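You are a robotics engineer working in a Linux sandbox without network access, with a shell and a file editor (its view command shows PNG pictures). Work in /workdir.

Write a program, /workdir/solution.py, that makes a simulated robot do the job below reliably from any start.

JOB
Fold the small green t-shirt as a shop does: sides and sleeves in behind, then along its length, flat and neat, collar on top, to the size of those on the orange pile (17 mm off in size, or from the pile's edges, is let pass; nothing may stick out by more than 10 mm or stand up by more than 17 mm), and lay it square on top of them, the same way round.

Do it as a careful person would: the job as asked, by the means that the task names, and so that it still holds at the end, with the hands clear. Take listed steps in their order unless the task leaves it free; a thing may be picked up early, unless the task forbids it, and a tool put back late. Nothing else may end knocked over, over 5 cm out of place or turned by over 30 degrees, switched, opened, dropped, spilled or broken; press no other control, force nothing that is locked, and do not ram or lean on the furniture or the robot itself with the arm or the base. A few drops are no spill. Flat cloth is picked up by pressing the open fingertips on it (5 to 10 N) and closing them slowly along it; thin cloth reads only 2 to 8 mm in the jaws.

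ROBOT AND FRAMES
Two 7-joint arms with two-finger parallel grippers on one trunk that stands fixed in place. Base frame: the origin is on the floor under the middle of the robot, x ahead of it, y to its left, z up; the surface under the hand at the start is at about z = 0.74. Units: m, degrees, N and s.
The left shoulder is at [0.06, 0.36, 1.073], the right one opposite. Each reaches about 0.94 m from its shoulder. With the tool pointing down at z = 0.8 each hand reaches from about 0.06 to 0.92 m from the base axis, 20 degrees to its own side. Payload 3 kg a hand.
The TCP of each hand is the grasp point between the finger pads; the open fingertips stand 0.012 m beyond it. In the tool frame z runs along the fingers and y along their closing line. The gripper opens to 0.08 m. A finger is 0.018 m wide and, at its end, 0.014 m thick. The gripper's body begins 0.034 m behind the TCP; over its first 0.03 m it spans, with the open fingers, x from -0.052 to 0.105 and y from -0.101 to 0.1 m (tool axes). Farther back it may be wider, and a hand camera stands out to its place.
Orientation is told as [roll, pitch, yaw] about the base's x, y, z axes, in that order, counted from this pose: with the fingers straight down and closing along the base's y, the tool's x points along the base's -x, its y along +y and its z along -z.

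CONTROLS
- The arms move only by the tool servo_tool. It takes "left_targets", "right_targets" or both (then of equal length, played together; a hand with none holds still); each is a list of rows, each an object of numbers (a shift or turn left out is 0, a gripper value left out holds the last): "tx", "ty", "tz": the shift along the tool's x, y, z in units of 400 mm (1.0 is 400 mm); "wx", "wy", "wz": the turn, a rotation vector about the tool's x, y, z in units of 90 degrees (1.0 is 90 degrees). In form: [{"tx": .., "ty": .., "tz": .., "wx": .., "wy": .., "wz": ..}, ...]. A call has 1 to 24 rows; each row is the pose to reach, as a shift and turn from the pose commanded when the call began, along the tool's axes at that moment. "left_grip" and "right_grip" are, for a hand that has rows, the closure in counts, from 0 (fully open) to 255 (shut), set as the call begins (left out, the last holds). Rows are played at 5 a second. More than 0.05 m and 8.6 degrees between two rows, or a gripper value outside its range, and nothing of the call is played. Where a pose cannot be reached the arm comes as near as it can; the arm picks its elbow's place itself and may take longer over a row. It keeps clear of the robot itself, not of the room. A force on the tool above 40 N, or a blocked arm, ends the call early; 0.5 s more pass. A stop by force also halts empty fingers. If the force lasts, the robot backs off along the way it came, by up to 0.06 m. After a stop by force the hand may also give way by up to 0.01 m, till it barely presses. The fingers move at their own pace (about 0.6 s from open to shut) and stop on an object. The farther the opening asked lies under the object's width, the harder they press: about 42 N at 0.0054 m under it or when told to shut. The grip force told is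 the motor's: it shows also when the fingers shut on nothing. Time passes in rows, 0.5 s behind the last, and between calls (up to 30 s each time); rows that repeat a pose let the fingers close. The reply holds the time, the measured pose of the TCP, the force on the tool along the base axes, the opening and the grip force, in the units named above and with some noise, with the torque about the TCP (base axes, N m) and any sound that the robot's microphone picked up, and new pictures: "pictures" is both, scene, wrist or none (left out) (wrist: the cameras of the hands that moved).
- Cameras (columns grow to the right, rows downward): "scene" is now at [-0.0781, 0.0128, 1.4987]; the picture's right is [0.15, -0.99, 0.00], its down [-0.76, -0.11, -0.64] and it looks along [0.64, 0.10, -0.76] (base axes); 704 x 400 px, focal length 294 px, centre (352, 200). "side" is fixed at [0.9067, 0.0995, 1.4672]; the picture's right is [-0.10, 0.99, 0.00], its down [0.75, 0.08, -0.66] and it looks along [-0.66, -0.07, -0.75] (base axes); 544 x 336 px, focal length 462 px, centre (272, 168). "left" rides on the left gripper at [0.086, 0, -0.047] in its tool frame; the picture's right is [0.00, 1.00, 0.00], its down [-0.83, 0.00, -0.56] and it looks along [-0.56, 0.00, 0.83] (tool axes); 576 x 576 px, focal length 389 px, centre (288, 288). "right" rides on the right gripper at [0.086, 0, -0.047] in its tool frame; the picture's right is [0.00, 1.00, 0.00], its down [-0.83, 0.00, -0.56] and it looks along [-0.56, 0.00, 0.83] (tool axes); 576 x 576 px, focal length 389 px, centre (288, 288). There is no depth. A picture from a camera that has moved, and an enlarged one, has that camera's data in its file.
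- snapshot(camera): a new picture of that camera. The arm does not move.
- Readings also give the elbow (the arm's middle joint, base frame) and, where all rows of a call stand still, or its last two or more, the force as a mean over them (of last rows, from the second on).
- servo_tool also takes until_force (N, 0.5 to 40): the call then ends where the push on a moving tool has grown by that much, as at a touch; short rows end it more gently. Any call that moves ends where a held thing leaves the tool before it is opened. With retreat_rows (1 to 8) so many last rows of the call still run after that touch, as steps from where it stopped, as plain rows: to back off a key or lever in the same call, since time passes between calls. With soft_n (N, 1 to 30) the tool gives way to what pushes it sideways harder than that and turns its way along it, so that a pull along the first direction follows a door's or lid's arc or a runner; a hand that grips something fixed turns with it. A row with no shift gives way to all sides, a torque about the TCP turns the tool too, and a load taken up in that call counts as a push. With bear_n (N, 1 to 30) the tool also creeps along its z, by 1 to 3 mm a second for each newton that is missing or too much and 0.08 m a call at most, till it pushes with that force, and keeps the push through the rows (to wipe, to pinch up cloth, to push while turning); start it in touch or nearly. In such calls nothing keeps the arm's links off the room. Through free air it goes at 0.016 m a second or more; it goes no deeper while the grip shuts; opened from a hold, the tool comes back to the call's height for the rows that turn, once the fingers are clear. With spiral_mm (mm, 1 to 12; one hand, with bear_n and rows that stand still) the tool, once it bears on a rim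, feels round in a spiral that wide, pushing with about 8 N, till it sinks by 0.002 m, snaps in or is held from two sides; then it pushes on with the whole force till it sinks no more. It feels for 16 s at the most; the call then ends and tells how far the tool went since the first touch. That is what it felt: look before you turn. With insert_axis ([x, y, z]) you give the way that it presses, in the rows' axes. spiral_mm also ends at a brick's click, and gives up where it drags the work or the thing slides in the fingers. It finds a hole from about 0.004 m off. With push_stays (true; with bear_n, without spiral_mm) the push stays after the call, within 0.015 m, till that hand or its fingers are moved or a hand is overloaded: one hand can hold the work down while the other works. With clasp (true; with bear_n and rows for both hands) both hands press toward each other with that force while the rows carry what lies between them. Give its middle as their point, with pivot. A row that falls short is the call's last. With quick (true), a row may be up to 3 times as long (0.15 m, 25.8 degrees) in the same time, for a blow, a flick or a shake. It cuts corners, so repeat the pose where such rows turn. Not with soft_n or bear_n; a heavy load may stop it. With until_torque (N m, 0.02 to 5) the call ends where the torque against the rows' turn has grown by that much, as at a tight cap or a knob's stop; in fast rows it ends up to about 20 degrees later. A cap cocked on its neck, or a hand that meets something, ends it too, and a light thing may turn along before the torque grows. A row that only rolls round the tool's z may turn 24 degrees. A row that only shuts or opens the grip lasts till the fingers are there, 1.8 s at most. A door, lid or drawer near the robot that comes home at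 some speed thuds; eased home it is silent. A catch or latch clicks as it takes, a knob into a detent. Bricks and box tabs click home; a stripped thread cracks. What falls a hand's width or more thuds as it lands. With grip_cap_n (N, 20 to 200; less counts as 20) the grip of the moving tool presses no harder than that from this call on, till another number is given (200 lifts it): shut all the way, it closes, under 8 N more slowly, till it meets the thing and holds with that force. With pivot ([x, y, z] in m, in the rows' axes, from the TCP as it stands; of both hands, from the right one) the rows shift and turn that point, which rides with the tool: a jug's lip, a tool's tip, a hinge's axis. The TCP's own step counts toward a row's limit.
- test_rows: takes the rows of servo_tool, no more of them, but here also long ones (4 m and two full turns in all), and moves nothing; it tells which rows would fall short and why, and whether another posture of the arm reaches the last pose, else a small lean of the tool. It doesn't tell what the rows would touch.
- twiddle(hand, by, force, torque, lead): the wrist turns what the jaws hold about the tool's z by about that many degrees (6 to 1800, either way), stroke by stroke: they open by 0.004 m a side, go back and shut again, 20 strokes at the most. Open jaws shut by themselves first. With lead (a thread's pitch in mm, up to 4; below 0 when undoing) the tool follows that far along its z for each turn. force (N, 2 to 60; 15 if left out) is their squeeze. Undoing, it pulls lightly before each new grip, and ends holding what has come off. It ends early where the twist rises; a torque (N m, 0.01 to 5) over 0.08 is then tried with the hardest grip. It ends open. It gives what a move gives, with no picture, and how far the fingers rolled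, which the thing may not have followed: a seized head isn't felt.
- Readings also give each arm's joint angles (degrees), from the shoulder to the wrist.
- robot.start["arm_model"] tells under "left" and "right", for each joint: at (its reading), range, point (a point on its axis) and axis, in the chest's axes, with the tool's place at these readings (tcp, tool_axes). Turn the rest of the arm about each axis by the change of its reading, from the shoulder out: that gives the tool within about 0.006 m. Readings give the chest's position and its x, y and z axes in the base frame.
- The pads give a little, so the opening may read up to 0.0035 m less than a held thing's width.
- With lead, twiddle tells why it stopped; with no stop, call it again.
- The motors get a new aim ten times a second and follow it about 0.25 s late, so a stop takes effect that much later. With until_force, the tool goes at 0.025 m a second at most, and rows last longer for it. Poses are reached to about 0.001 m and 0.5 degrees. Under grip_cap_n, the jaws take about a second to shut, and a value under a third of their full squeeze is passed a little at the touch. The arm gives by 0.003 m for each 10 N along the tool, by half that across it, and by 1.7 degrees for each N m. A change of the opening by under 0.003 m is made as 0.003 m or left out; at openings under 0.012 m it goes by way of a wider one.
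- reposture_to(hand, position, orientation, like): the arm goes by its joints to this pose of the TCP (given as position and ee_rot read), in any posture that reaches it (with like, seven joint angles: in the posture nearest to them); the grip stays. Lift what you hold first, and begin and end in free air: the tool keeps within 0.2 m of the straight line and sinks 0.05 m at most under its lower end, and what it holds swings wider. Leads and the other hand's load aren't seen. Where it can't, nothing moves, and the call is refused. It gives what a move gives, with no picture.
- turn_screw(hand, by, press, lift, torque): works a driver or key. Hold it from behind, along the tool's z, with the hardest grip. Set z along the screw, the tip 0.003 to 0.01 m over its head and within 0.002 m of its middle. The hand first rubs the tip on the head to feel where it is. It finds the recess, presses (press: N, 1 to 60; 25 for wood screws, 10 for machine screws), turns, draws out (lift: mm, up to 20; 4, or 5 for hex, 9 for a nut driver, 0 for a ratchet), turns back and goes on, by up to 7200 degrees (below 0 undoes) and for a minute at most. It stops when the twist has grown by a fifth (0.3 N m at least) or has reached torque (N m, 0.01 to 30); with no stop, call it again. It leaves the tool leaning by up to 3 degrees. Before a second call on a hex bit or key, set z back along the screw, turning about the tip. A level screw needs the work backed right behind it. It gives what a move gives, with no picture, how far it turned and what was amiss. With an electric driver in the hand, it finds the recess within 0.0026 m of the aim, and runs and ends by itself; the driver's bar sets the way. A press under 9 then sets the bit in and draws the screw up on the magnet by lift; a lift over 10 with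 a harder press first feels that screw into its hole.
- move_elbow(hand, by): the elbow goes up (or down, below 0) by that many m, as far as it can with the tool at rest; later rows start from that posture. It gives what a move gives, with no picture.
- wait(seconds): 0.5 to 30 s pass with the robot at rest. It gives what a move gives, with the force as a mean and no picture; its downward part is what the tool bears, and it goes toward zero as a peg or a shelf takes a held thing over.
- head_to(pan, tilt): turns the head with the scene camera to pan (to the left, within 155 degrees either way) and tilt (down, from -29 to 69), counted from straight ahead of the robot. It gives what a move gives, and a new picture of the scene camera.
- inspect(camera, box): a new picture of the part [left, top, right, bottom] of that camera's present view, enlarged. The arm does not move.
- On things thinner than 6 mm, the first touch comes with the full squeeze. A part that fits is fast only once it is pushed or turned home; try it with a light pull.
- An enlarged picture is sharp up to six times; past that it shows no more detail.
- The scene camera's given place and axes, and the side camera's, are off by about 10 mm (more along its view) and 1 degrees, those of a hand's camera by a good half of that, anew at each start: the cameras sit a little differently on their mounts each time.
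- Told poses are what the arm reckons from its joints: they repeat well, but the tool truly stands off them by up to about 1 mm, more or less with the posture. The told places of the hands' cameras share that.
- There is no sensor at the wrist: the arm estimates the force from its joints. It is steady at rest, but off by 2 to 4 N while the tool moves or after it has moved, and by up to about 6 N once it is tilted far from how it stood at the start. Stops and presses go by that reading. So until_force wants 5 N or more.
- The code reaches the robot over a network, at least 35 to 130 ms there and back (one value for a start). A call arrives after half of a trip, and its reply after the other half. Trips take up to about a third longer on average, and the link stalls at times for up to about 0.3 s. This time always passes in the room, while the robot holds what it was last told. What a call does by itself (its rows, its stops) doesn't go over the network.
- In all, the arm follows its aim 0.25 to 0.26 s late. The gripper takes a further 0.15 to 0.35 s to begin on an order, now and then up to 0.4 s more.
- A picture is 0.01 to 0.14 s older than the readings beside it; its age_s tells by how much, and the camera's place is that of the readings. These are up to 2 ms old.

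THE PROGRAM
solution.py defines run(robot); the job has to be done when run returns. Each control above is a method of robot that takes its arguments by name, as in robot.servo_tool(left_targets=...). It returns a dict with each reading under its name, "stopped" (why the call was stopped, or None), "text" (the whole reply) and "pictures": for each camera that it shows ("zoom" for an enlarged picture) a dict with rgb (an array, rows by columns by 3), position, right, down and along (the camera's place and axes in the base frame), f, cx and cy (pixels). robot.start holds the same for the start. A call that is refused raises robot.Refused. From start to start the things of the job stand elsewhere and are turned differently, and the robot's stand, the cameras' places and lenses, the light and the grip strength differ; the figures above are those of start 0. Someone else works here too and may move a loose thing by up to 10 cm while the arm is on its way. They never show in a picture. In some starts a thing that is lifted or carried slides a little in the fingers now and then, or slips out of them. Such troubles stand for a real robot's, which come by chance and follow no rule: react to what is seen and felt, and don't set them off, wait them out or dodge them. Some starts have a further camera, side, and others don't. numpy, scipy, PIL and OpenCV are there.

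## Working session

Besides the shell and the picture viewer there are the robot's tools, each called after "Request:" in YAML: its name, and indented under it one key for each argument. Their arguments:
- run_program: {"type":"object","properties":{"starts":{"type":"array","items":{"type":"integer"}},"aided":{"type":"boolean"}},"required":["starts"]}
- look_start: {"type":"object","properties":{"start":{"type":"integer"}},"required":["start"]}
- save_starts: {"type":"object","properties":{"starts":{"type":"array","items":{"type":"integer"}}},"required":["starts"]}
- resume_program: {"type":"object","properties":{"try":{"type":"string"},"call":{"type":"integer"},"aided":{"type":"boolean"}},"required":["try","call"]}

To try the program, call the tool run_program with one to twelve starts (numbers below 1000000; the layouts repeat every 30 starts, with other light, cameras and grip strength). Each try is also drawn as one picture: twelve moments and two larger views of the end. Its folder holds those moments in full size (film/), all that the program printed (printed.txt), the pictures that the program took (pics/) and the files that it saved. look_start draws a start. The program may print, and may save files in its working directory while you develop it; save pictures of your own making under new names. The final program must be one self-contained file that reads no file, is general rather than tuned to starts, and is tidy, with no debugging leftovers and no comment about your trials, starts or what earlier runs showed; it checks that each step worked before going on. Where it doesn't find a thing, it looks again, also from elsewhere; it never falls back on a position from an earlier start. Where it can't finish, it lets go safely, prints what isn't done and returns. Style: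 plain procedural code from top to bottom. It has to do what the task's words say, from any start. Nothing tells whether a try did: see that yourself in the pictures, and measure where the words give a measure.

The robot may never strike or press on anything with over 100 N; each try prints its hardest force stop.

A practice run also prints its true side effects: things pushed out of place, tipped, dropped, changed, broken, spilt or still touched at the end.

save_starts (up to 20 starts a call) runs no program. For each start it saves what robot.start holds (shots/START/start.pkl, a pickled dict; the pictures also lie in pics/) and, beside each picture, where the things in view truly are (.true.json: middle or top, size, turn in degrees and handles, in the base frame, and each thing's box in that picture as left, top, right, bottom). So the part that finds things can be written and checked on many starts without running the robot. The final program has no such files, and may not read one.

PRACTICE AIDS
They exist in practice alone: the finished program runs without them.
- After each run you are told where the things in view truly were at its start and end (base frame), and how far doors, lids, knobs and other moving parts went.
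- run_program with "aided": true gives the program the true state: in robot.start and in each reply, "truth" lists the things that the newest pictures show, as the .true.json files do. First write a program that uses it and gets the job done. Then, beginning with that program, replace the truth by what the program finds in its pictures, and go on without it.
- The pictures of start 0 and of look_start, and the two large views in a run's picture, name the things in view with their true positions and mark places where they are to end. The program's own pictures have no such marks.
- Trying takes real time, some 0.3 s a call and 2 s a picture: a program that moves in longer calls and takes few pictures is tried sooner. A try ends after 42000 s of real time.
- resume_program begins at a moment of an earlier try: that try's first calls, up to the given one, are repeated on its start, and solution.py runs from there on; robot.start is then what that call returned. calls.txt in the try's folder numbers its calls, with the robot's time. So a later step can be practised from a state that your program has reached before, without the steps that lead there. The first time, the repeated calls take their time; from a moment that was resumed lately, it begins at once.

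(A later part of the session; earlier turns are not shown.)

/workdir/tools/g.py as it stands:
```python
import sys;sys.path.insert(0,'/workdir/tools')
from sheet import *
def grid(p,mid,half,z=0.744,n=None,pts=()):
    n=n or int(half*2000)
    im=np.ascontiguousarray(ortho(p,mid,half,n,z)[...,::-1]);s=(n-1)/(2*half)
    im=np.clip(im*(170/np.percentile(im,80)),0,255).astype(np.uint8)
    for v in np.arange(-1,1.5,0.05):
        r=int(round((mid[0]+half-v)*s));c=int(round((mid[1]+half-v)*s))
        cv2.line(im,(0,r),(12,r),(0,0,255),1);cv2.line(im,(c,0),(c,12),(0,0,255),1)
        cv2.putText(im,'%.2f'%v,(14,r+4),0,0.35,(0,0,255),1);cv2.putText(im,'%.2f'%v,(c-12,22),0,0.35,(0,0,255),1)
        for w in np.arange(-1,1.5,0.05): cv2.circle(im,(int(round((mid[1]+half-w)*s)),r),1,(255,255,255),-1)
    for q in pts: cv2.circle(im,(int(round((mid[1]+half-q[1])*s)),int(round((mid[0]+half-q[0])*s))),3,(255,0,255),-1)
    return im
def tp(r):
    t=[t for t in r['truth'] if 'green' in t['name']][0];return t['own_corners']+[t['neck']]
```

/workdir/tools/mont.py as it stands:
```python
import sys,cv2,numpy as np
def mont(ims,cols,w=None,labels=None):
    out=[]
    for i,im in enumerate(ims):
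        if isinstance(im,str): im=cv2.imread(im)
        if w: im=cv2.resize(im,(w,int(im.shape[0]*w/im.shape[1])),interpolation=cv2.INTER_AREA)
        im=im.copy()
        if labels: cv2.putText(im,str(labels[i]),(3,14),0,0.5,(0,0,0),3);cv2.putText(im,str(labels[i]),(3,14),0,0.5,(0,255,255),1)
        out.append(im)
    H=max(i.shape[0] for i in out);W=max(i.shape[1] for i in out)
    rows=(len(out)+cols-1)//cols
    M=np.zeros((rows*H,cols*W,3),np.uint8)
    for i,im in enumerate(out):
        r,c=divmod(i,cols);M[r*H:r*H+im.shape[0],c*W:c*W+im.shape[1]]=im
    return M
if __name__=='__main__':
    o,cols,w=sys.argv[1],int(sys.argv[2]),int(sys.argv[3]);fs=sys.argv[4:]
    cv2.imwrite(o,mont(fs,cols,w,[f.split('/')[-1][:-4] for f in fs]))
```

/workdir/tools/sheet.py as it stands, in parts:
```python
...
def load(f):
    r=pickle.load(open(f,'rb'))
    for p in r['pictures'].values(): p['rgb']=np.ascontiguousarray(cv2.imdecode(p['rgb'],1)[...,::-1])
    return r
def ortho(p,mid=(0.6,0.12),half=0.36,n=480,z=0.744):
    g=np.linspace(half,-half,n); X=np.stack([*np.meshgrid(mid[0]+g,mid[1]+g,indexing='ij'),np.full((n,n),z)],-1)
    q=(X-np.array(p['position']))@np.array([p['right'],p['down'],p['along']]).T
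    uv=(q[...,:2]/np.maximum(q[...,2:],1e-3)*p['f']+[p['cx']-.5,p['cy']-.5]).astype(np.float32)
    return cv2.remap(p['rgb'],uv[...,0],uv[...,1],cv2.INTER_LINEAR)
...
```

Request:
run_program:
  starts: [0,30,60,90,120,150,180,210,240,270,300,330]
  aided: true

```text
start 0: the program ran to its end; ended at 97 s after 42 calls; force stops 0; side effects: none; picture: runs/008_start0/film.png
truly, at the start (base frame, m): small green t-shirt middle [0.542, 0.08, 0.766], its own corners (two of the hem, then the upper outer ends) [[0.559, 0.072, 0.741], [0.529, 0.132, 0.741], [0.51, 0.169, 0.745], [0.603, 0.002, 0.741]], the middle of its top edge [0.549, 0.194, 0.741], 24% lying open; folded orange t-shirt middle [0.535, -0.307, 0.771], turned -101.0 degrees; folded orange t-shirt middle [0.545, -0.309, 0.75], turned -103.0 degrees
truly, at the end (base frame, m): small green t-shirt middle [0.566, 0.139, 0.746], its own corners (two of the hem, then the upper outer ends) [[0.352, -0.02, 0.746], [0.345, 0.277, 0.742], [0.63, 0.308, 0.741], [0.674, -0.021, 0.748]], the middle of its top edge [0.753, 0.154, 0.742], 88% lying open; folded orange t-shirt middle [0.535, -0.307, 0.771], turned -101.0 degrees; folded orange t-shirt middle [0.545, -0.309, 0.75], turned -103.0 degrees

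start 30: the program ran to its end; ended at 90 s after 42 calls; force stops 0; side effects: none; picture: runs/008_start30/film.png
truly, at the start (base frame, m): small green t-shirt middle [0.542, 0.08, 0.766], its own corners (two of the hem, then the upper outer ends) [[0.559, 0.072, 0.741], [0.529, 0.132, 0.741], [0.51, 0.169, 0.745], [0.603, 0.002, 0.741]], the middle of its top edge [0.549, 0.194, 0.741], 24% lying open; folded orange t-shirt middle [0.535, -0.307, 0.771], turned -101.0 degrees; folded orange t-shirt middle [0.545, -0.309, 0.75], turned -103.0 degrees
truly, at the end (base frame, m): small green t-shirt middle [0.571, 0.14, 0.744], its own corners (two of the hem, then the upper outer ends) [[0.348, -0.02, 0.751], [0.352, 0.29, 0.749], [0.672, 0.289, 0.741], [0.676, -0.024, 0.741]], the middle of its top edge [0.768, 0.142, 0.742], 93% lying open; folded orange t-shirt middle [0.535, -0.307, 0.771], turned -101.0 degrees; folded orange t-shirt middle [0.545, -0.309, 0.75], turned -103.0 degrees

start 60: the program ran to its end; ended at 89 s after 42 calls; force stops 0; side effects: none; picture: runs/008_start60/film.png
truly, at the start (base frame, m): small green t-shirt middle [0.542, 0.08, 0.766], its own corners (two of the hem, then the upper outer ends) [[0.559, 0.072, 0.741], [0.529, 0.132, 0.741], [0.51, 0.169, 0.745], [0.603, 0.002, 0.741]], the middle of its top edge [0.549, 0.194, 0.741], 24% lying open; folded orange t-shirt middle [0.535, -0.307, 0.771], turned -101.0 degrees; folded orange t-shirt middle [0.545, -0.309, 0.75], turned -103.0 degrees
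truly, at the end (base frame, m): small green t-shirt middle [0.557, 0.129, 0.745], its own corners (two of the hem, then the upper outer ends) [[0.336, -0.022, 0.744], [0.345, 0.293, 0.751], [0.63, 0.3, 0.741], [0.663, -0.042, 0.741]], the middle of its top edge [0.752, 0.133, 0.742], 91% lying open; folded orange t-shirt middle [0.535, -0.307, 0.771], turned -101.0 degrees; folded orange t-shirt middle [0.545, -0.309, 0.75], turned -103.0 degrees

start 90: the program ran to its end; ended at 103 s after 42 calls; force stops 0; side effects: none; picture: runs/008_start90/film.png
truly, at the start (base frame, m): small green t-shirt middle [0.542, 0.079, 0.766], its own corners (two of the hem, then the upper outer ends) [[0.559, 0.072, 0.741], [0.529, 0.131, 0.741], [0.51, 0.169, 0.745], [0.603, 0.002, 0.741]], the middle of its top edge [0.549, 0.194, 0.741], 24% lying open; folded orange t-shirt middle [0.535, -0.307, 0.771], turned -101.0 degrees; folded orange t-shirt middle [0.545, -0.309, 0.75], turned -103.0 degrees
truly, at the end (base frame, m): small green t-shirt middle [0.543, 0.156, 0.746], its own corners (two of the hem, then the upper outer ends) [[0.347, -0.016, 0.742], [0.365, 0.286, 0.741], [0.595, 0.294, 0.741], [0.636, 0.0, 0.741]], the middle of its top edge [0.736, 0.176, 0.742], 83% lying open; folded orange t-shirt middle [0.535, -0.307, 0.771], turned -101.0 degrees; folded orange t-shirt middle [0.545, -0.309, 0.75], turned -103.0 degrees

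start 120: the program ran to its end; ended at 86 s after 42 calls; force stops 0; side effects: none; picture: runs/008_start120/film.png
truly, at the start (base frame, m): small green t-shirt middle [0.542, 0.08, 0.766], its own corners (two of the hem, then the upper outer ends) [[0.559, 0.072, 0.741], [0.529, 0.132, 0.741], [0.51, 0.169, 0.745], [0.603, 0.002, 0.741]], the middle of its top edge [0.549, 0.194, 0.741], 24% lying open; folded orange t-shirt middle [0.535, -0.307, 0.771], turned -101.0 degrees; folded orange t-shirt middle [0.545, -0.309, 0.75], turned -103.0 degrees
truly, at the end (base frame, m): small green t-shirt middle [0.551, 0.095, 0.746], its own corners (two of the hem, then the upper outer ends) [[0.353, -0.017, 0.741], [0.341, 0.267, 0.748], [0.64, 0.257, 0.741], [0.616, -0.043, 0.741]], the middle of its top edge [0.741, 0.092, 0.742], 84% lying open; folded orange t-shirt middle [0.535, -0.307, 0.771], turned -101.0 degrees; folded orange t-shirt middle [0.545, -0.309, 0.75], turned -103.0 degrees

start 150: the program ran to its end; ended at 84 s after 42 calls; force stops 0; side effects: none; picture: runs/008_start150/film.png
truly, at the start (base frame, m): small green t-shirt middle [0.542, 0.08, 0.766], its own corners (two of the hem, then the upper outer ends) [[0.559, 0.072, 0.741], [0.529, 0.132, 0.741], [0.51, 0.169, 0.745], [0.603, 0.002, 0.741]], the middle of its top edge [0.549, 0.194, 0.741], 24% lying open; folded orange t-shirt middle [0.535, -0.307, 0.771], turned -101.0 degrees; folded orange t-shirt middle [0.545, -0.309, 0.75], turned -103.0 degrees
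truly, at the end (base frame, m): small green t-shirt middle [0.557, 0.138, 0.745], its own corners (two of the hem, then the upper outer ends) [[0.351, -0.024, 0.742], [0.336, 0.287, 0.751], [0.642, 0.283, 0.741], [0.658, -0.032, 0.741]], the middle of its top edge [0.749, 0.152, 0.742], 91% lying open; folded orange t-shirt middle [0.535, -0.307, 0.771], turned -101.0 degrees; folded orange t-shirt middle [0.545, -0.309, 0.75], turned -103.0 degrees

start 180: the program ran to its end; ended at 109 s after 45 calls; force stops 0; side effects: none; picture: runs/008_start180/film.png
truly, at the start (base frame, m): small green t-shirt middle [0.542, 0.079, 0.766], its own corners (two of the hem, then the upper outer ends) [[0.559, 0.072, 0.741], [0.529, 0.131, 0.741], [0.51, 0.169, 0.745], [0.603, 0.002, 0.741]], the middle of its top edge [0.549, 0.194, 0.741], 24% lying open; folded orange t-shirt middle [0.535, -0.307, 0.771], turned -101.0 degrees; folded orange t-shirt middle [0.545, -0.309, 0.75], turned -103.0 degrees
truly, at the end (base frame, m): small green t-shirt middle [0.482, 0.155, 0.753], its own corners (two of the hem, then the upper outer ends) [[0.362, -0.028, 0.743], [0.537, 0.133, 0.742], [0.355, 0.286, 0.741], [0.704, 0.079, 0.748]], the middle of its top edge [0.523, 0.261, 0.742], 50% lying open; folded orange t-shirt middle [0.535, -0.307, 0.771], turned -101.0 degrees; folded orange t-shirt middle [0.545, -0.309, 0.75], turned -103.0 degrees

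start 210: the program ran to its end; ended at 97 s after 42 calls; force stops 2, the hardest at 52 N; side effects: none; picture: runs/008_start210/film.png
truly, at the start (base frame, m): small green t-shirt middle [0.542, 0.079, 0.766], its own corners (two of the hem, then the upper outer ends) [[0.559, 0.072, 0.741], [0.529, 0.131, 0.741], [0.51, 0.169, 0.745], [0.603, 0.002, 0.741]], the middle of its top edge [0.549, 0.194, 0.741], 24% lying open; folded orange t-shirt middle [0.535, -0.307, 0.771], turned -101.0 degrees; folded orange t-shirt middle [0.545, -0.309, 0.75], turned -103.0 degrees
truly, at the end (base frame, m): small green t-shirt middle [0.528, -0.149, 0.764], its own corners (two of the hem, then the upper outer ends) [[0.65, -0.188, 0.751], [0.58, -0.137, 0.741], [0.419, -0.114, 0.743], [0.408, -0.136, 0.771]], the middle of its top edge [0.584, -0.123, 0.796], 20% lying open; folded orange t-shirt middle [0.535, -0.307, 0.771], turned -101.0 degrees; folded orange t-shirt middle [0.545, -0.309, 0.75], turned -103.0 degrees

start 240: the program ran to its end; ended at 80 s after 42 calls; force stops 0; side effects: none; picture: runs/008_start240/film.png
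truly, at the start (base frame, m): small green t-shirt middle [0.542, 0.079, 0.766], its own corners (two of the hem, then the upper outer ends) [[0.559, 0.072, 0.741], [0.529, 0.131, 0.741], [0.51, 0.169, 0.745], [0.603, 0.002, 0.741]], the middle of its top edge [0.549, 0.194, 0.741], 24% lying open; folded orange t-shirt middle [0.535, -0.307, 0.771], turned -101.0 degrees; folded orange t-shirt middle [0.545, -0.309, 0.75], turned -103.0 degrees
truly, at the end (base frame, m): small green t-shirt middle [0.619, -0.03, 0.757], its own corners (two of the hem, then the upper outer ends) [[0.567, -0.047, 0.742], [0.418, -0.01, 0.742], [0.472, -0.027, 0.763], [0.711, -0.108, 0.771]], the middle of its top edge [0.66, 0.025, 0.742], 40% lying open; folded orange t-shirt middle [0.535, -0.307, 0.771], turned -101.0 degrees; folded orange t-shirt middle [0.545, -0.309, 0.75], turned -103.0 degrees

start 270: the program ran to its end; ended at 90 s after 42 calls; force stops 0; side effects: none; picture: runs/008_start270/film.png
truly, at the start (base frame, m): small green t-shirt middle [0.542, 0.08, 0.766], its own corners (two of the hem, then the upper outer ends) [[0.559, 0.072, 0.741], [0.529, 0.132, 0.741], [0.51, 0.169, 0.745], [0.603, 0.002, 0.741]], the middle of its top edge [0.549, 0.194, 0.741], 24% lying open; folded orange t-shirt middle [0.535, -0.307, 0.771], turned -101.0 degrees; folded orange t-shirt middle [0.545, -0.309, 0.75], turned -103.0 degrees
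truly, at the end (base frame, m): small green t-shirt middle [0.819, 0.083, 0.766], its own corners (two of the hem, then the upper outer ends) [[0.829, 0.07, 0.799], [0.843, 0.21, 0.742], [0.862, 0.156, 0.741], [0.784, 0.017, 0.741]], the middle of its top edge [0.86, 0.095, 0.742], 22% lying open; folded orange t-shirt middle [0.535, -0.307, 0.771], turned -101.0 degrees; folded orange t-shirt middle [0.545, -0.309, 0.75], turned -103.0 degrees

start 300: the program ran to its end; ended at 82 s after 42 calls; force stops 0; side effects: none; picture: runs/008_start300/film.png
truly, at the start (base frame, m): small green t-shirt middle [0.542, 0.08, 0.766], its own corners (two of the hem, then the upper outer ends) [[0.559, 0.072, 0.741], [0.529, 0.132, 0.741], [0.51, 0.169, 0.745], [0.603, 0.002, 0.741]], the middle of its top edge [0.549, 0.194, 0.741], 24% lying open; folded orange t-shirt middle [0.535, -0.307, 0.771], turned -101.0 degrees; folded orange t-shirt middle [0.545, -0.309, 0.75], turned -103.0 degrees
truly, at the end (base frame, m): small green t-shirt middle [0.557, 0.124, 0.744], its own corners (two of the hem, then the upper outer ends) [[0.338, -0.027, 0.742], [0.338, 0.292, 0.749], [0.637, 0.301, 0.741], [0.671, -0.105, 0.755]], the middle of its top edge [0.75, 0.131, 0.742], 94% lying open; folded orange t-shirt middle [0.535, -0.307, 0.771], turned -101.0 degrees; folded orange t-shirt middle [0.545, -0.309, 0.75], turned -103.0 degrees

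start 330: the program ran to its end; ended at 98 s after 42 calls; force stops 0; side effects: none; picture: runs/008_start330/film.png
truly, at the start (base frame, m): small green t-shirt middle [0.542, 0.079, 0.766], its own corners (two of the hem, then the upper outer ends) [[0.559, 0.072, 0.741], [0.529, 0.131, 0.741], [0.51, 0.169, 0.745], [0.603, 0.002, 0.741]], the middle of its top edge [0.549, 0.194, 0.741], 24% lying open; folded orange t-shirt middle [0.535, -0.307, 0.771], turned -101.0 degrees; folded orange t-shirt middle [0.545, -0.309, 0.75], turned -103.0 degrees
truly, at the end (base frame, m): small green t-shirt middle [0.462, 0.146, 0.751], its own corners (two of the hem, then the upper outer ends) [[0.349, 0.023, 0.742], [0.339, 0.249, 0.763], [0.355, 0.275, 0.741], [0.692, 0.077, 0.751]], the middle of its top edge [0.528, 0.26, 0.742], 55% lying open; folded orange t-shirt middle [0.535, -0.307, 0.771], turned -101.0 degrees; folded orange t-shirt middle [0.545, -0.309, 0.75], turned -103.0 degrees
```

```bash
cd /workdir; python - <<'E'
import sys;sys.path.insert(0,'tools')
from sheet import *
ims=[];lab=[]
for k in range(0,360,30):
    fs=[f for f in sorted(glob.glob(f'runs/008_start{k}/r0*.pkl'))]
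    rs=[load(f) for f in fs]; rs=[r for r in rs if 'left_position' not in r]
    for r in rs: ims.append(ortho(r['pictures']['left'],(0.58,0.13),0.31)[...,::-1]);lab.append(k)
cv2.imwrite('view/a.png',mont(ims,6,320,lab))
E
```

```text
(no output)
```

View /workdir/view/a.png

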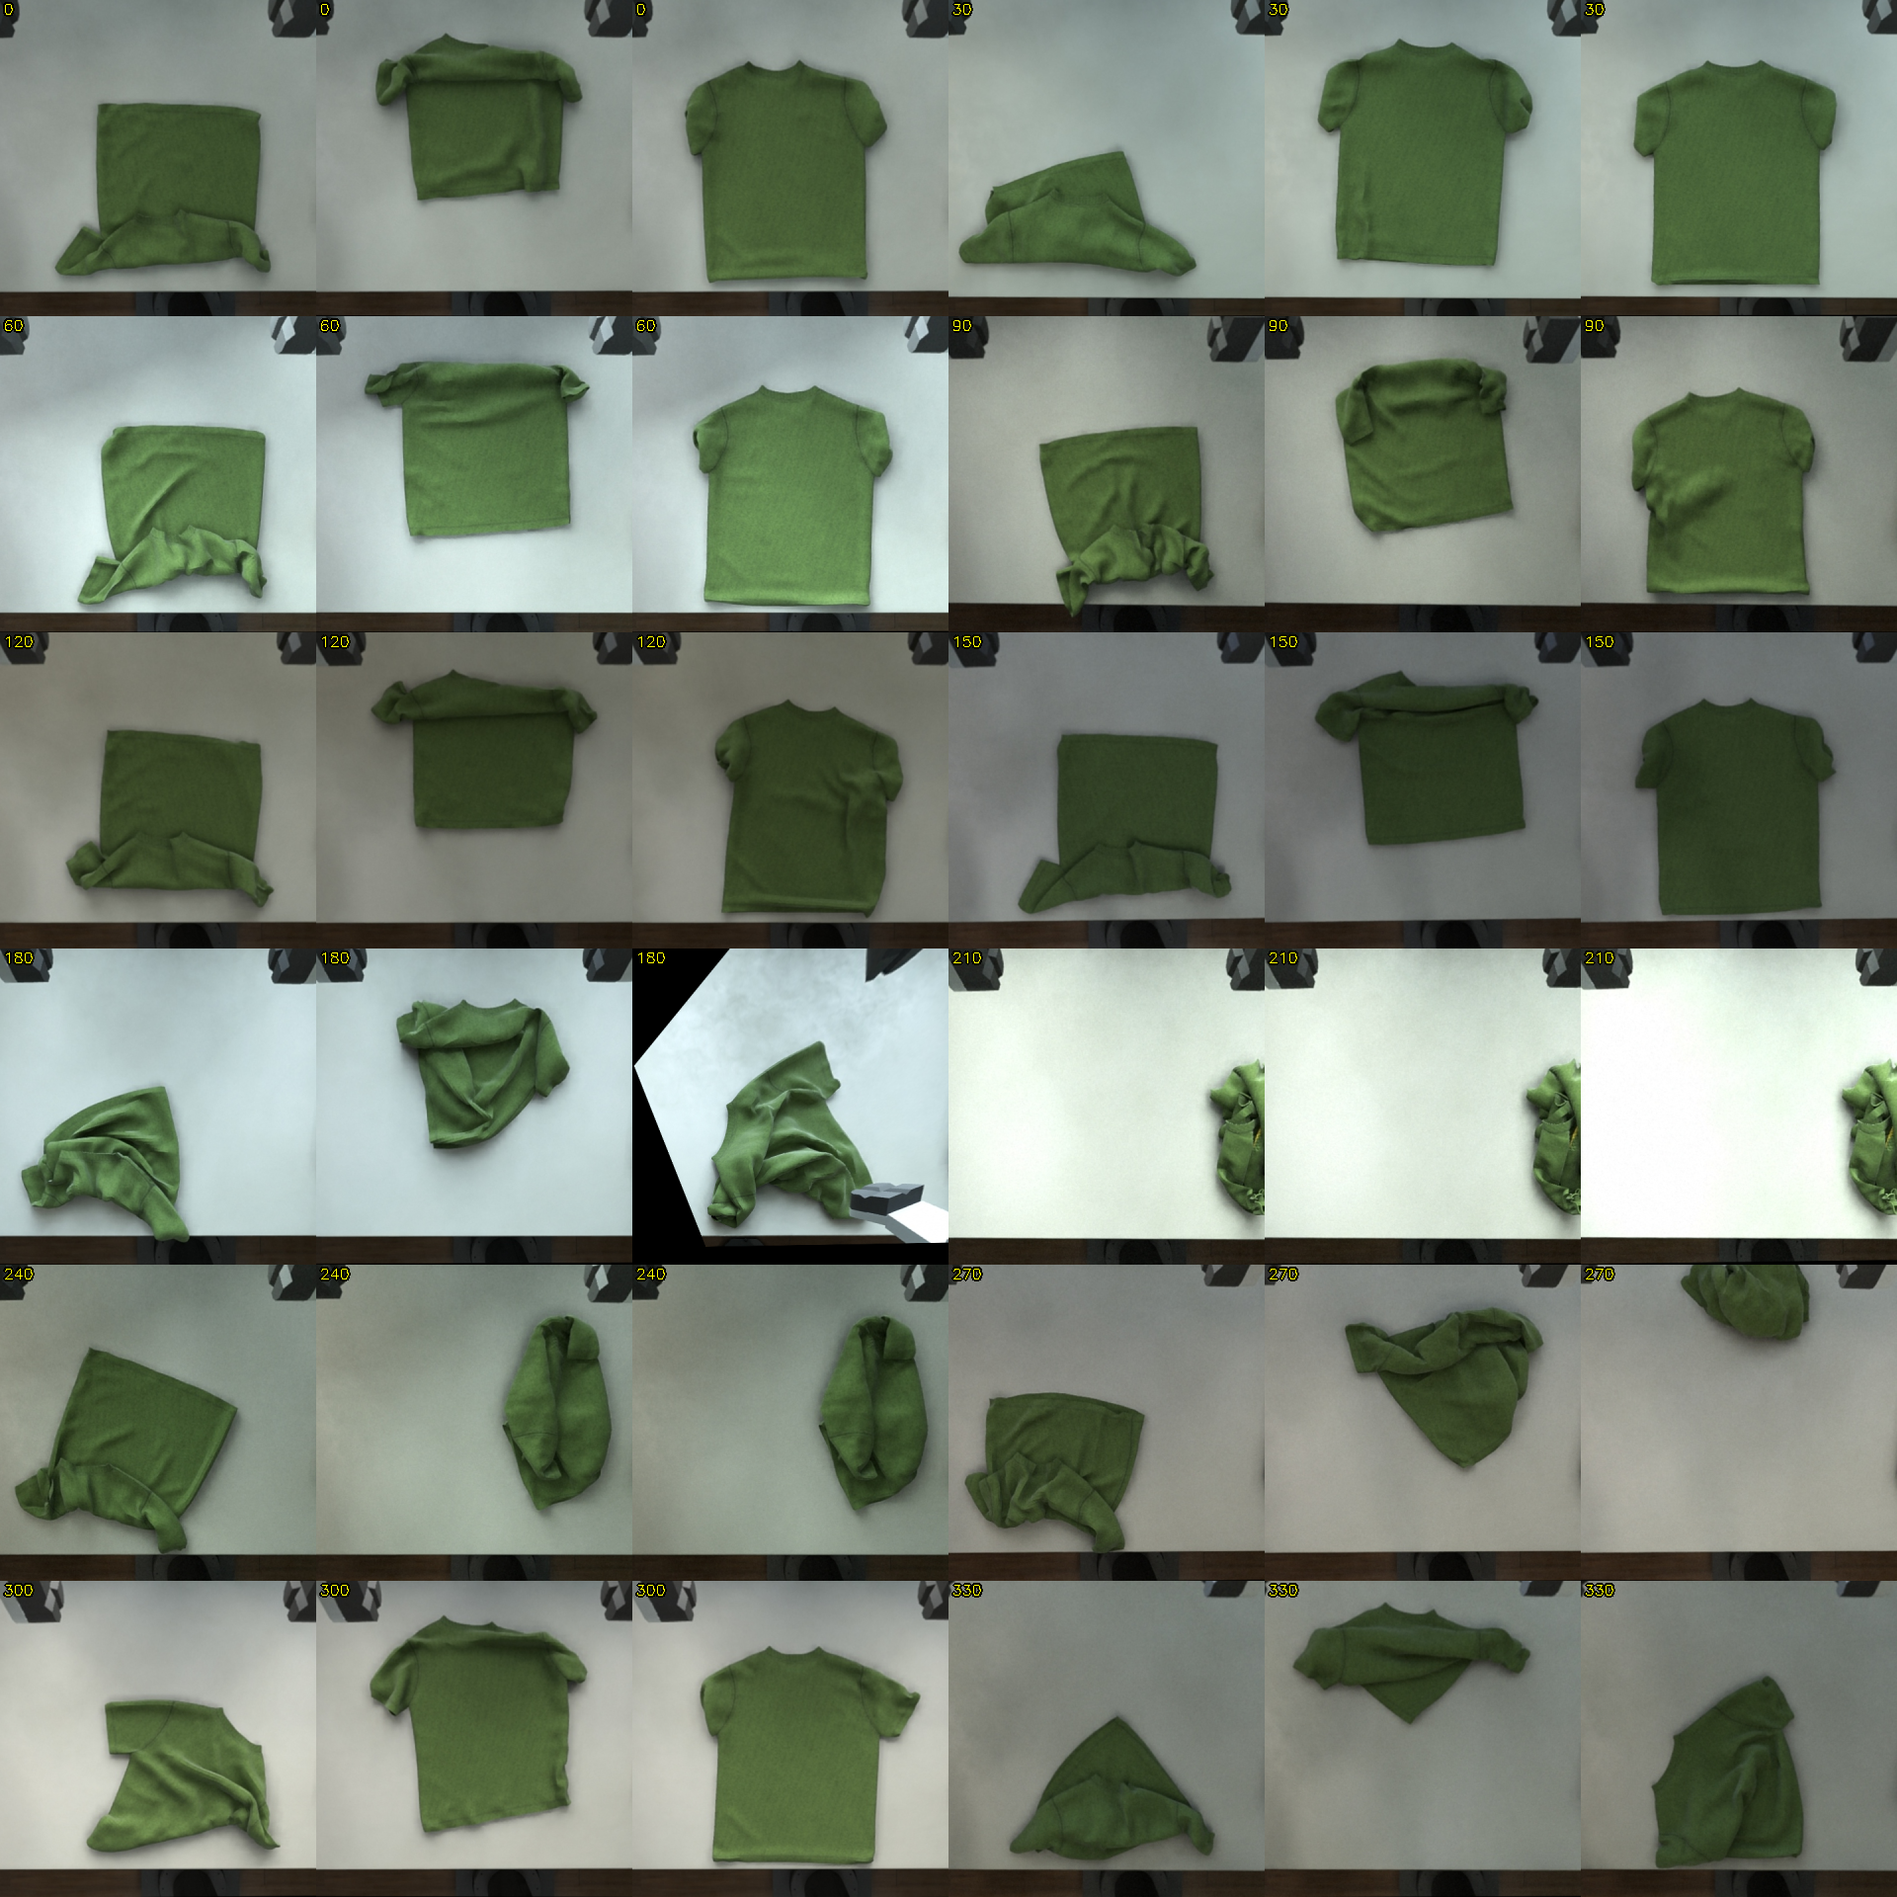

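```bash
cd /workdir; grep -v '^    q' runs/008_start0/log.txt | cut -c1-230 | head -24; python tools/sheet.py view/a.png '008_start0,008_start30,008_start300,008_start210' 4 400 s
```

```text
[1] servo t=1.4 wall=1 stop=None l:[0.4, 0.5001, 1.0496] [-0.2, -0.1, 0.1] F[-1.4, -1.6, -0.7] w0.08 r:[0.5287, -0.1594, 1.0604] [0.0, 0.1, 0.0] F[-0.1, -1.9, -1.0] w0.08
[2] servo t=3.1 wall=2 stop=None l:[0.4001, 0.5005, 1.0497] [0.0, 0.0, 0.1] F[0.7, -1.2, -2.0] w0.08 r:[0.6218, -0.0083, 0.8299] [-0.3, 0.2, -45.1] F[-2.2, -0.1, -0.9] w0.0401
[3] servo t=4.4 wall=9 stop=None l:[0.4003, 0.5001, 1.0503] [0.0, 0.0, 0.1] F[-1.1, -1.3, -2.2] w0.08 r:[0.6227, -0.0083, 0.763] [0.2, -0.2, -45.1] F[-0.9, 0.4, -0.4] w0.0401
[4] servo t=5.6 wall=26 stop=None l:[0.4003, 0.5001, 1.0503] [0.0, 0.0, 0.1] F[-1.0, -1.2, -2.4] w0.08 r:[0.623, -0.0077, 0.7556] [0.2, -0.2, -45.1] F[-2.9, -2.1, 4.6] w0.0401
[5] servo t=7.5 wall=50 stop=None l:[0.4002, 0.5, 1.0503] [0.0, 0.0, 0.1] F[-1.1, -1.2, -2.4] w0.08 r:[0.6234, -0.0076, 0.7553] [0.3, -0.2, -45.1] F[-2.3, -1.7, 7.8] w0.0032
[6] servo t=12.9 wall=136 stop=None l:[0.4752, 0.2408, 1.0019] [0.0, 14.1, -60.5] F[0.3, -3.0, -0.6] w0.08 r:[0.4992, -0.1204, 0.9464] [0.4, -0.3, 0.2] F[-0.8, 0.3, -0.7] w0.003
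    truth {'own_corners': [[0.51, -0.021, 0.742], [0.416, 0.156, 0.742], [0.42, 0.214, 0.757], [0.489, -0.107, 0.929]], 'neck': [0.509, 0.009, 0.773], 'lies_open': 0.27, 'top_z': 0.959}
[7] servo t=14.6 wall=159 stop=None l:[0.417, 0.144, 0.8303] [-0.1, 0.0, 0.6] F[1.6, -2.6, -0.9] w0.0401 r:[0.4994, -0.1211, 0.9463] [0.3, -0.2, 0.2] F[0.0, 2.0, -1.6] w0.003
[8] servo t=15.8 wall=177 stop=None l:[0.4157, 0.1443, 0.7638] [-0.2, 0.0, 0.0] F[3.1, -1.6, 0.9] w0.0401 r:[0.4993, -0.1208, 0.9464] [0.3, -0.2, 0.2] F[0.0, -0.5, -1.1] w0.003
[9] servo t=17.1 wall=197 stop=None l:[0.4166, 0.1438, 0.7606] [-0.3, -0.1, 0.0] F[0.9, -0.8, 5.1] w0.0399 r:[0.4992, -0.1207, 0.9464] [0.3, -0.2, 0.2] F[0.1, -0.5, -1.1] w0.003
[10] servo t=22.7 wall=305 stop=None l:[0.4162, 0.1432, 0.7603] [-0.2, -0.2, -0.1] F[-1.1, -1.6, 7.2] w0.004 r:[0.4992, -0.1207, 0.9464] [0.3, -0.2, 0.2] F[-0.7, 0.6, -1.1] w0.003
[11] servo t=25.9 wall=351 stop=None l:[0.6007, 0.3361, 1.0993] [-0.1, 0.0, -0.3] F[-1.0, -12.9, -1.2] w0.0032 r:[0.5999, -0.076, 1.1003] [-0.1, 0.1, 0.1] F[-0.9, 8.6, -1.4] w0.0032
[12] servo t=27.2 wall=372 stop=stopped in row 4 (right hand): the force on the tool changed l:[0.6011, 0.3387, 1.0999] [-0.4, 0.1, -0.6] F[-0.4, -13.7, 0.5] w0.0032 r:[0.5999, -0.0783, 1.1005] [-0.1, 0.1, 0.1] F[0.1, 11.2, -0.5] 
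    TXT stopped in row 4 (right hand): the force on the tool changed by as much as was asked; the commanded pose now lies on the row's line, as far along as the tool got
    truth {'own_corners': [[0.587, -0.034, 0.83], [0.607, 0.234, 0.789], [0.599, 0.382, 1.048], [0.593, -0.065, 1.079]], 'neck': [0.641, 0.173, 1.065], 'lies_open': 0.18, 'top_z': 1.116}
[13] servo t=30.8 wall=424 stop=None l:[0.4211, 0.3373, 0.7666] [0.4, 0.2, 0.1] F[1.0, -8.8, 0.2] w0.0032 r:[0.4224, -0.0742, 0.7684] [0.0, 0.0, -0.4] F[0.9, 8.7, 0.2] w0.0032
[14] servo t=32.6 wall=449 stop=None l:[0.4211, 0.3375, 0.7666] [0.3, 0.3, -0.1] F[-0.2, -2.4, -1.0] w0.0302 r:[0.4221, -0.0745, 0.7683] [0.1, -0.2, -0.5] F[-1.2, 1.1, -0.2] w0.0302
[15] servo t=34.1 wall=464 stop=None l:[0.3993, 0.3378, 0.8955] [0.7, 0.0, 0.4] F[-1.2, -2.3, -1.8] w0.0302 r:[0.4009, -0.0771, 0.8966] [0.1, 0.0, -0.1] F[-0.6, 0.2, -0.5] w0.0302
[16] servo t=36.8 wall=467 stop=None l:[0.5944, 0.1317, 1.2051] [0.0, 24.1, 0.1] F[0.1, -1.2, 0.3] w0.0796 r:[0.4006, -0.4479, 1.0524] [-0.3, 0.2, 0.1] F[0.0, -0.5, 0.7] w0.08
[17] snap left t=36.8 wall=468 stop=None l:[0.5944, 0.1317, 1.2051] [0.0, 24.1, 0.1] F[0.1, -1.2, 0.3] w0.0796 r:[0.4006, -0.4479, 1.0524] [-0.3, 0.2, 0.1] F[0.0, -0.5, 0.7] w0.08
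    truth {'own_corners': [[0.666, -0.075, 0.746], [0.686, 0.243, 0.742], [0.36, 0.319, 0.749], [0.403, -0.073, 0.753]], 'neck': [0.465, 0.113, 0.746], 'lies_open': 0.7, 'top_z': 0.784}
[18] servo t=40.2 wall=470 stop=None l:[0.4086, 0.2008, 0.8286] [0.0, -0.1, -85.6] F[0.5, -1.7, -2.3] w0.0395 r:[0.4237, 0.0204, 0.8299] [-0.1, -0.1, 94.0] F[-1.4, 0.3, -0.6] w0.0401
[19] servo t=41.4 wall=476 stop=None l:[0.4083, 0.2023, 0.7637] [0.0, -0.1, -85.6] F[-0.8, -1.6, -1.3] w0.0395 r:[0.4226, 0.0219, 0.7639] [0.0, -0.1, 94.4] F[-1.2, -1.3, -0.2] w0.0401
[20] servo t=42.7 wall=492 stop=None l:[0.4089, 0.2022, 0.7566] [0.0, -0.1, -85.7] F[-2.7, -1.7, 5.5] w0.0395 r:[0.4225, 0.0222, 0.7578] [0.0, -0.1, 94.5] F[-1.5, 0.0, 2.7] w0.0401
```

View /workdir/view/a.png

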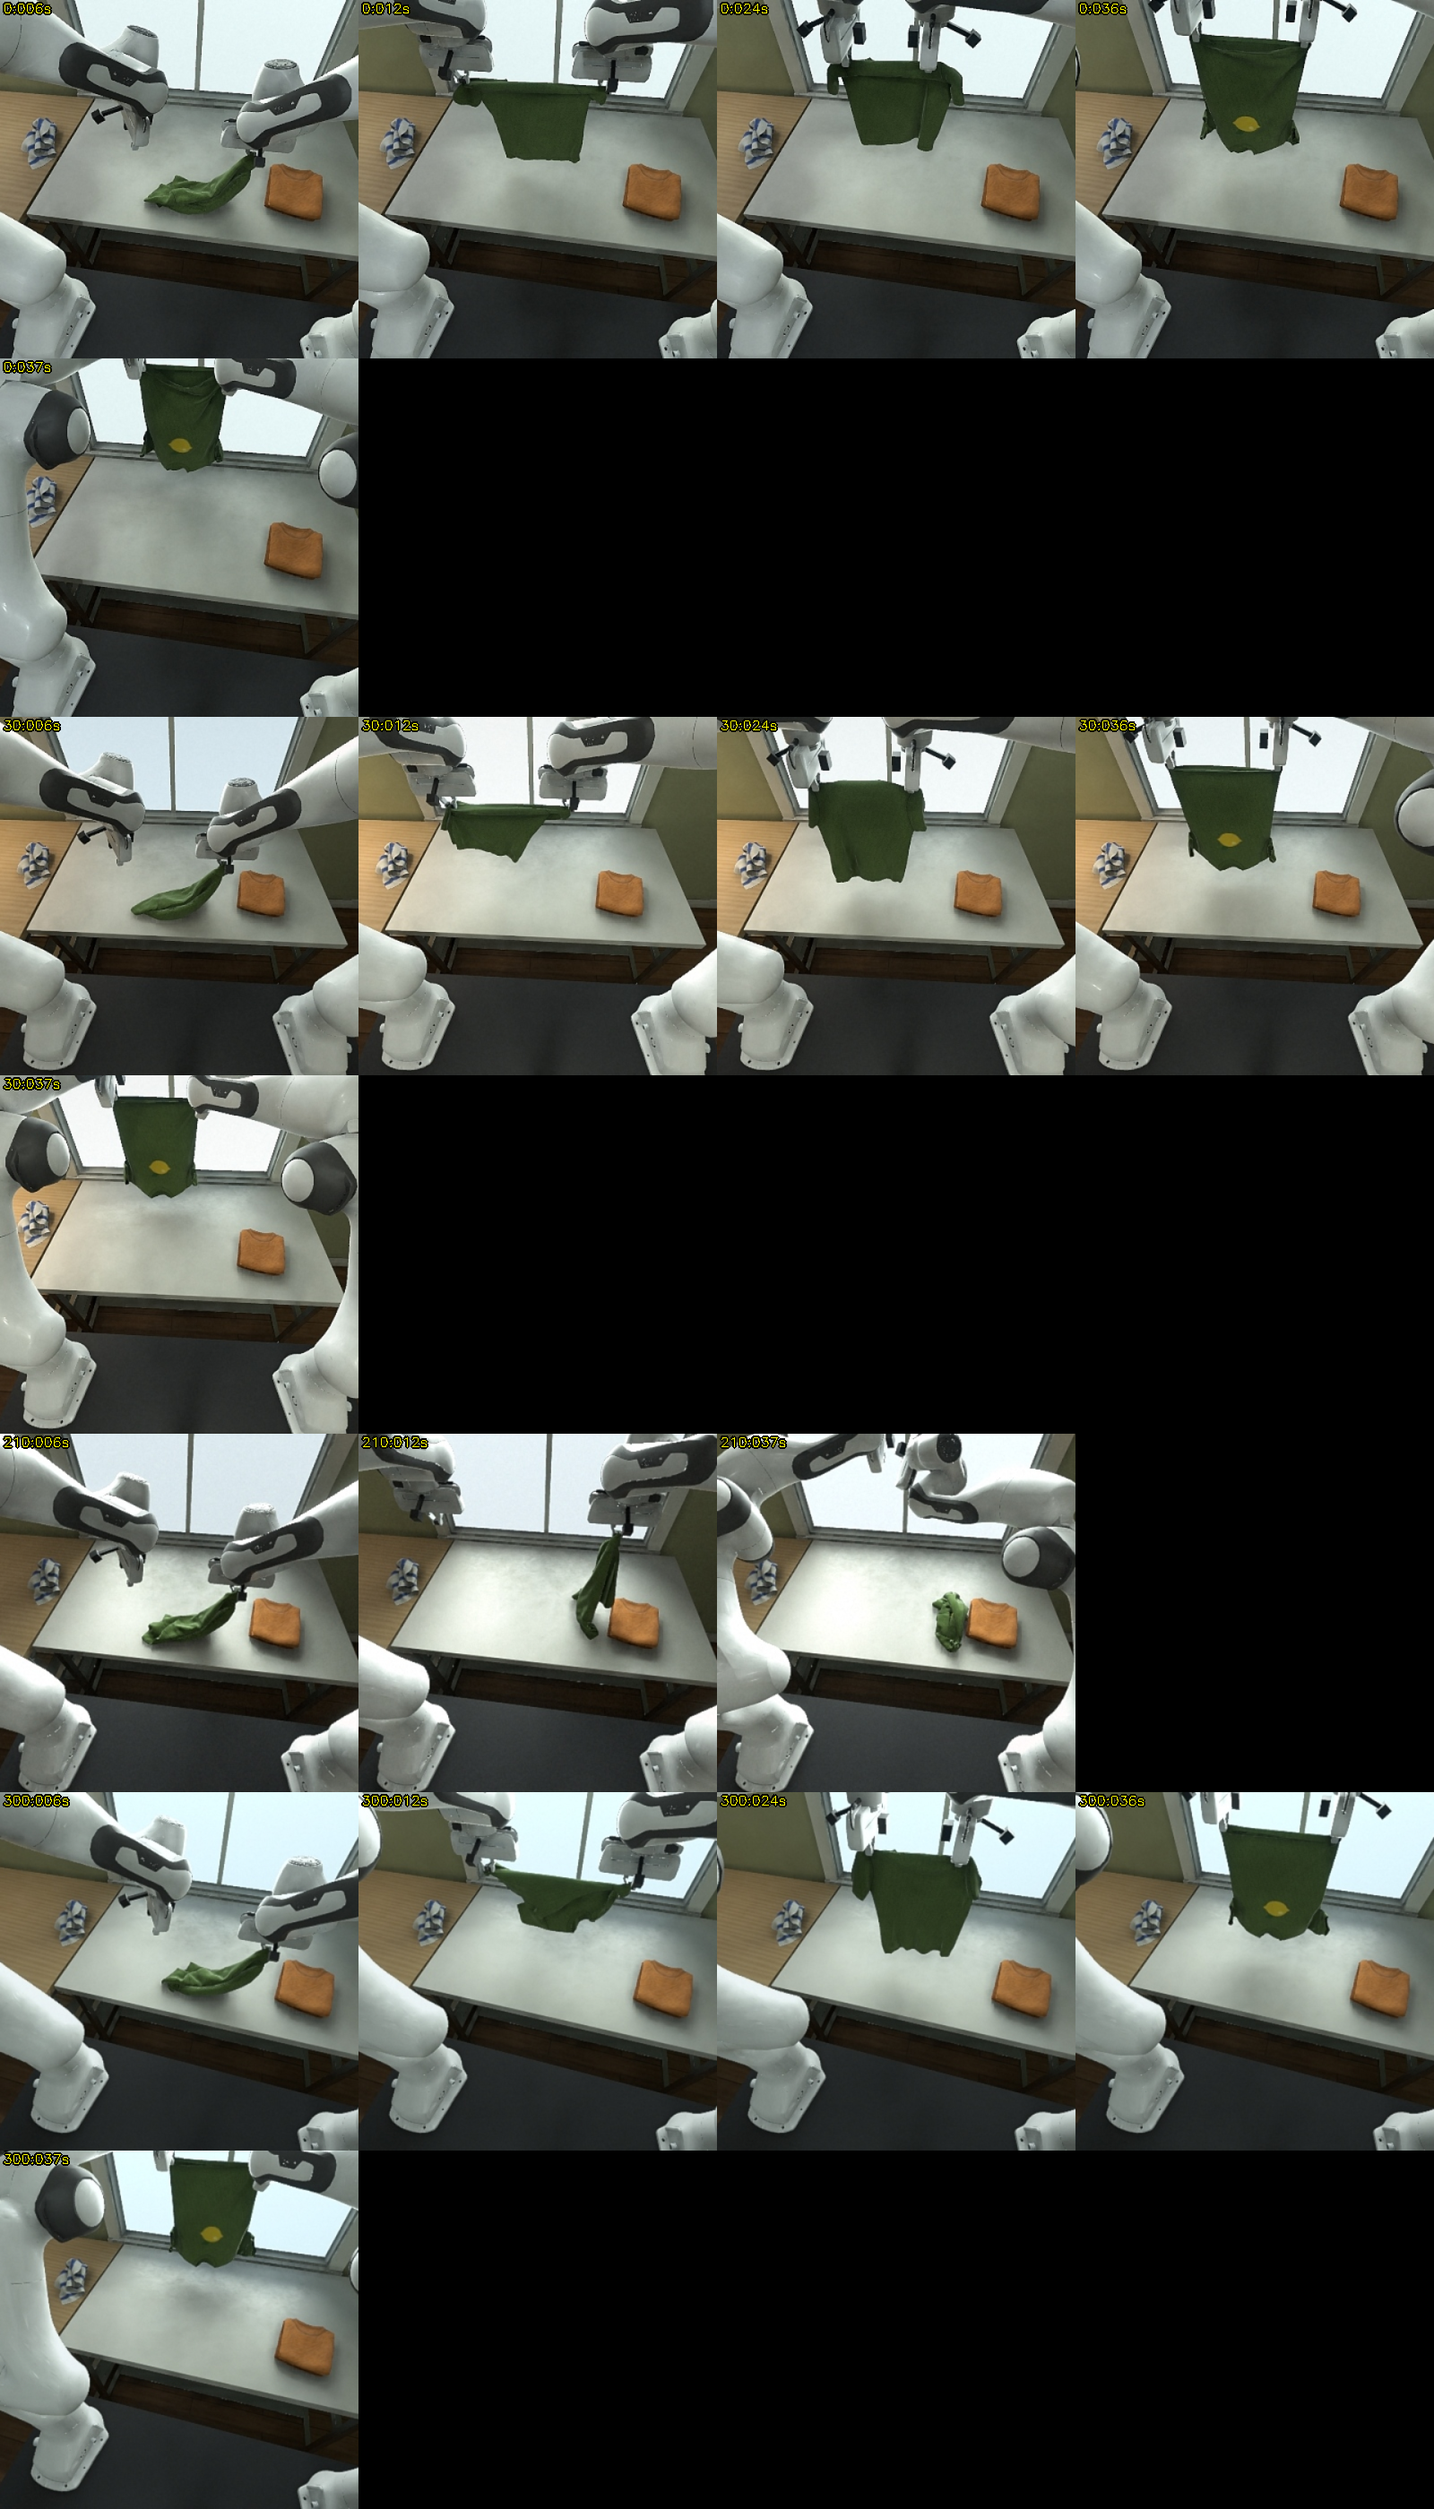

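```bash
cd /workdir; cat > /tmp/a.py <<'E'
import sys;sys.path.insert(0,'/workdir/tools')
from g import *
ims=[]
for f in ['008_start30/r041','008_start60/r041','008_start300/r041']:
    f=sorted(glob.glob('/workdir/runs/'+f[:-5]+'/r0*.pkl'))[-1]
    r=load(f);p=list(r['pictures'].values())[0]
    print(tp(r),[t['top_z'] for t in r['truth'] if 'green' in t['name']])
    ims.append(grid(p,(0.56,0.12),0.26,pts=tp(r),n=620))
cv2.imwrite('view/a.png',np.hstack(ims))
E
python /tmp/a.py; tail -5 runs/008_start60/calls.txt | cut -c1-200
```

```text
[[0.348, -0.02, 0.751], [0.352, 0.29, 0.749], [0.672, 0.289, 0.741], [0.676, -0.024, 0.741], [0.768, 0.142, 0.742]] [0.771]
[[0.336, -0.022, 0.744], [0.345, 0.293, 0.751], [0.63, 0.3, 0.741], [0.663, -0.042, 0.741], [0.752, 0.133, 0.742]] [0.774]
[[0.338, -0.027, 0.742], [0.338, 0.292, 0.749], [0.637, 0.301, 0.741], [0.671, -0.105, 0.755], [0.75, 0.131, 0.742]] [0.767]
38 82.3 s servo_tool
39 83.6 s servo_tool
40 86.0 s servo_tool
41 88.4 s servo_tool
42 88.5 s snapshot
```

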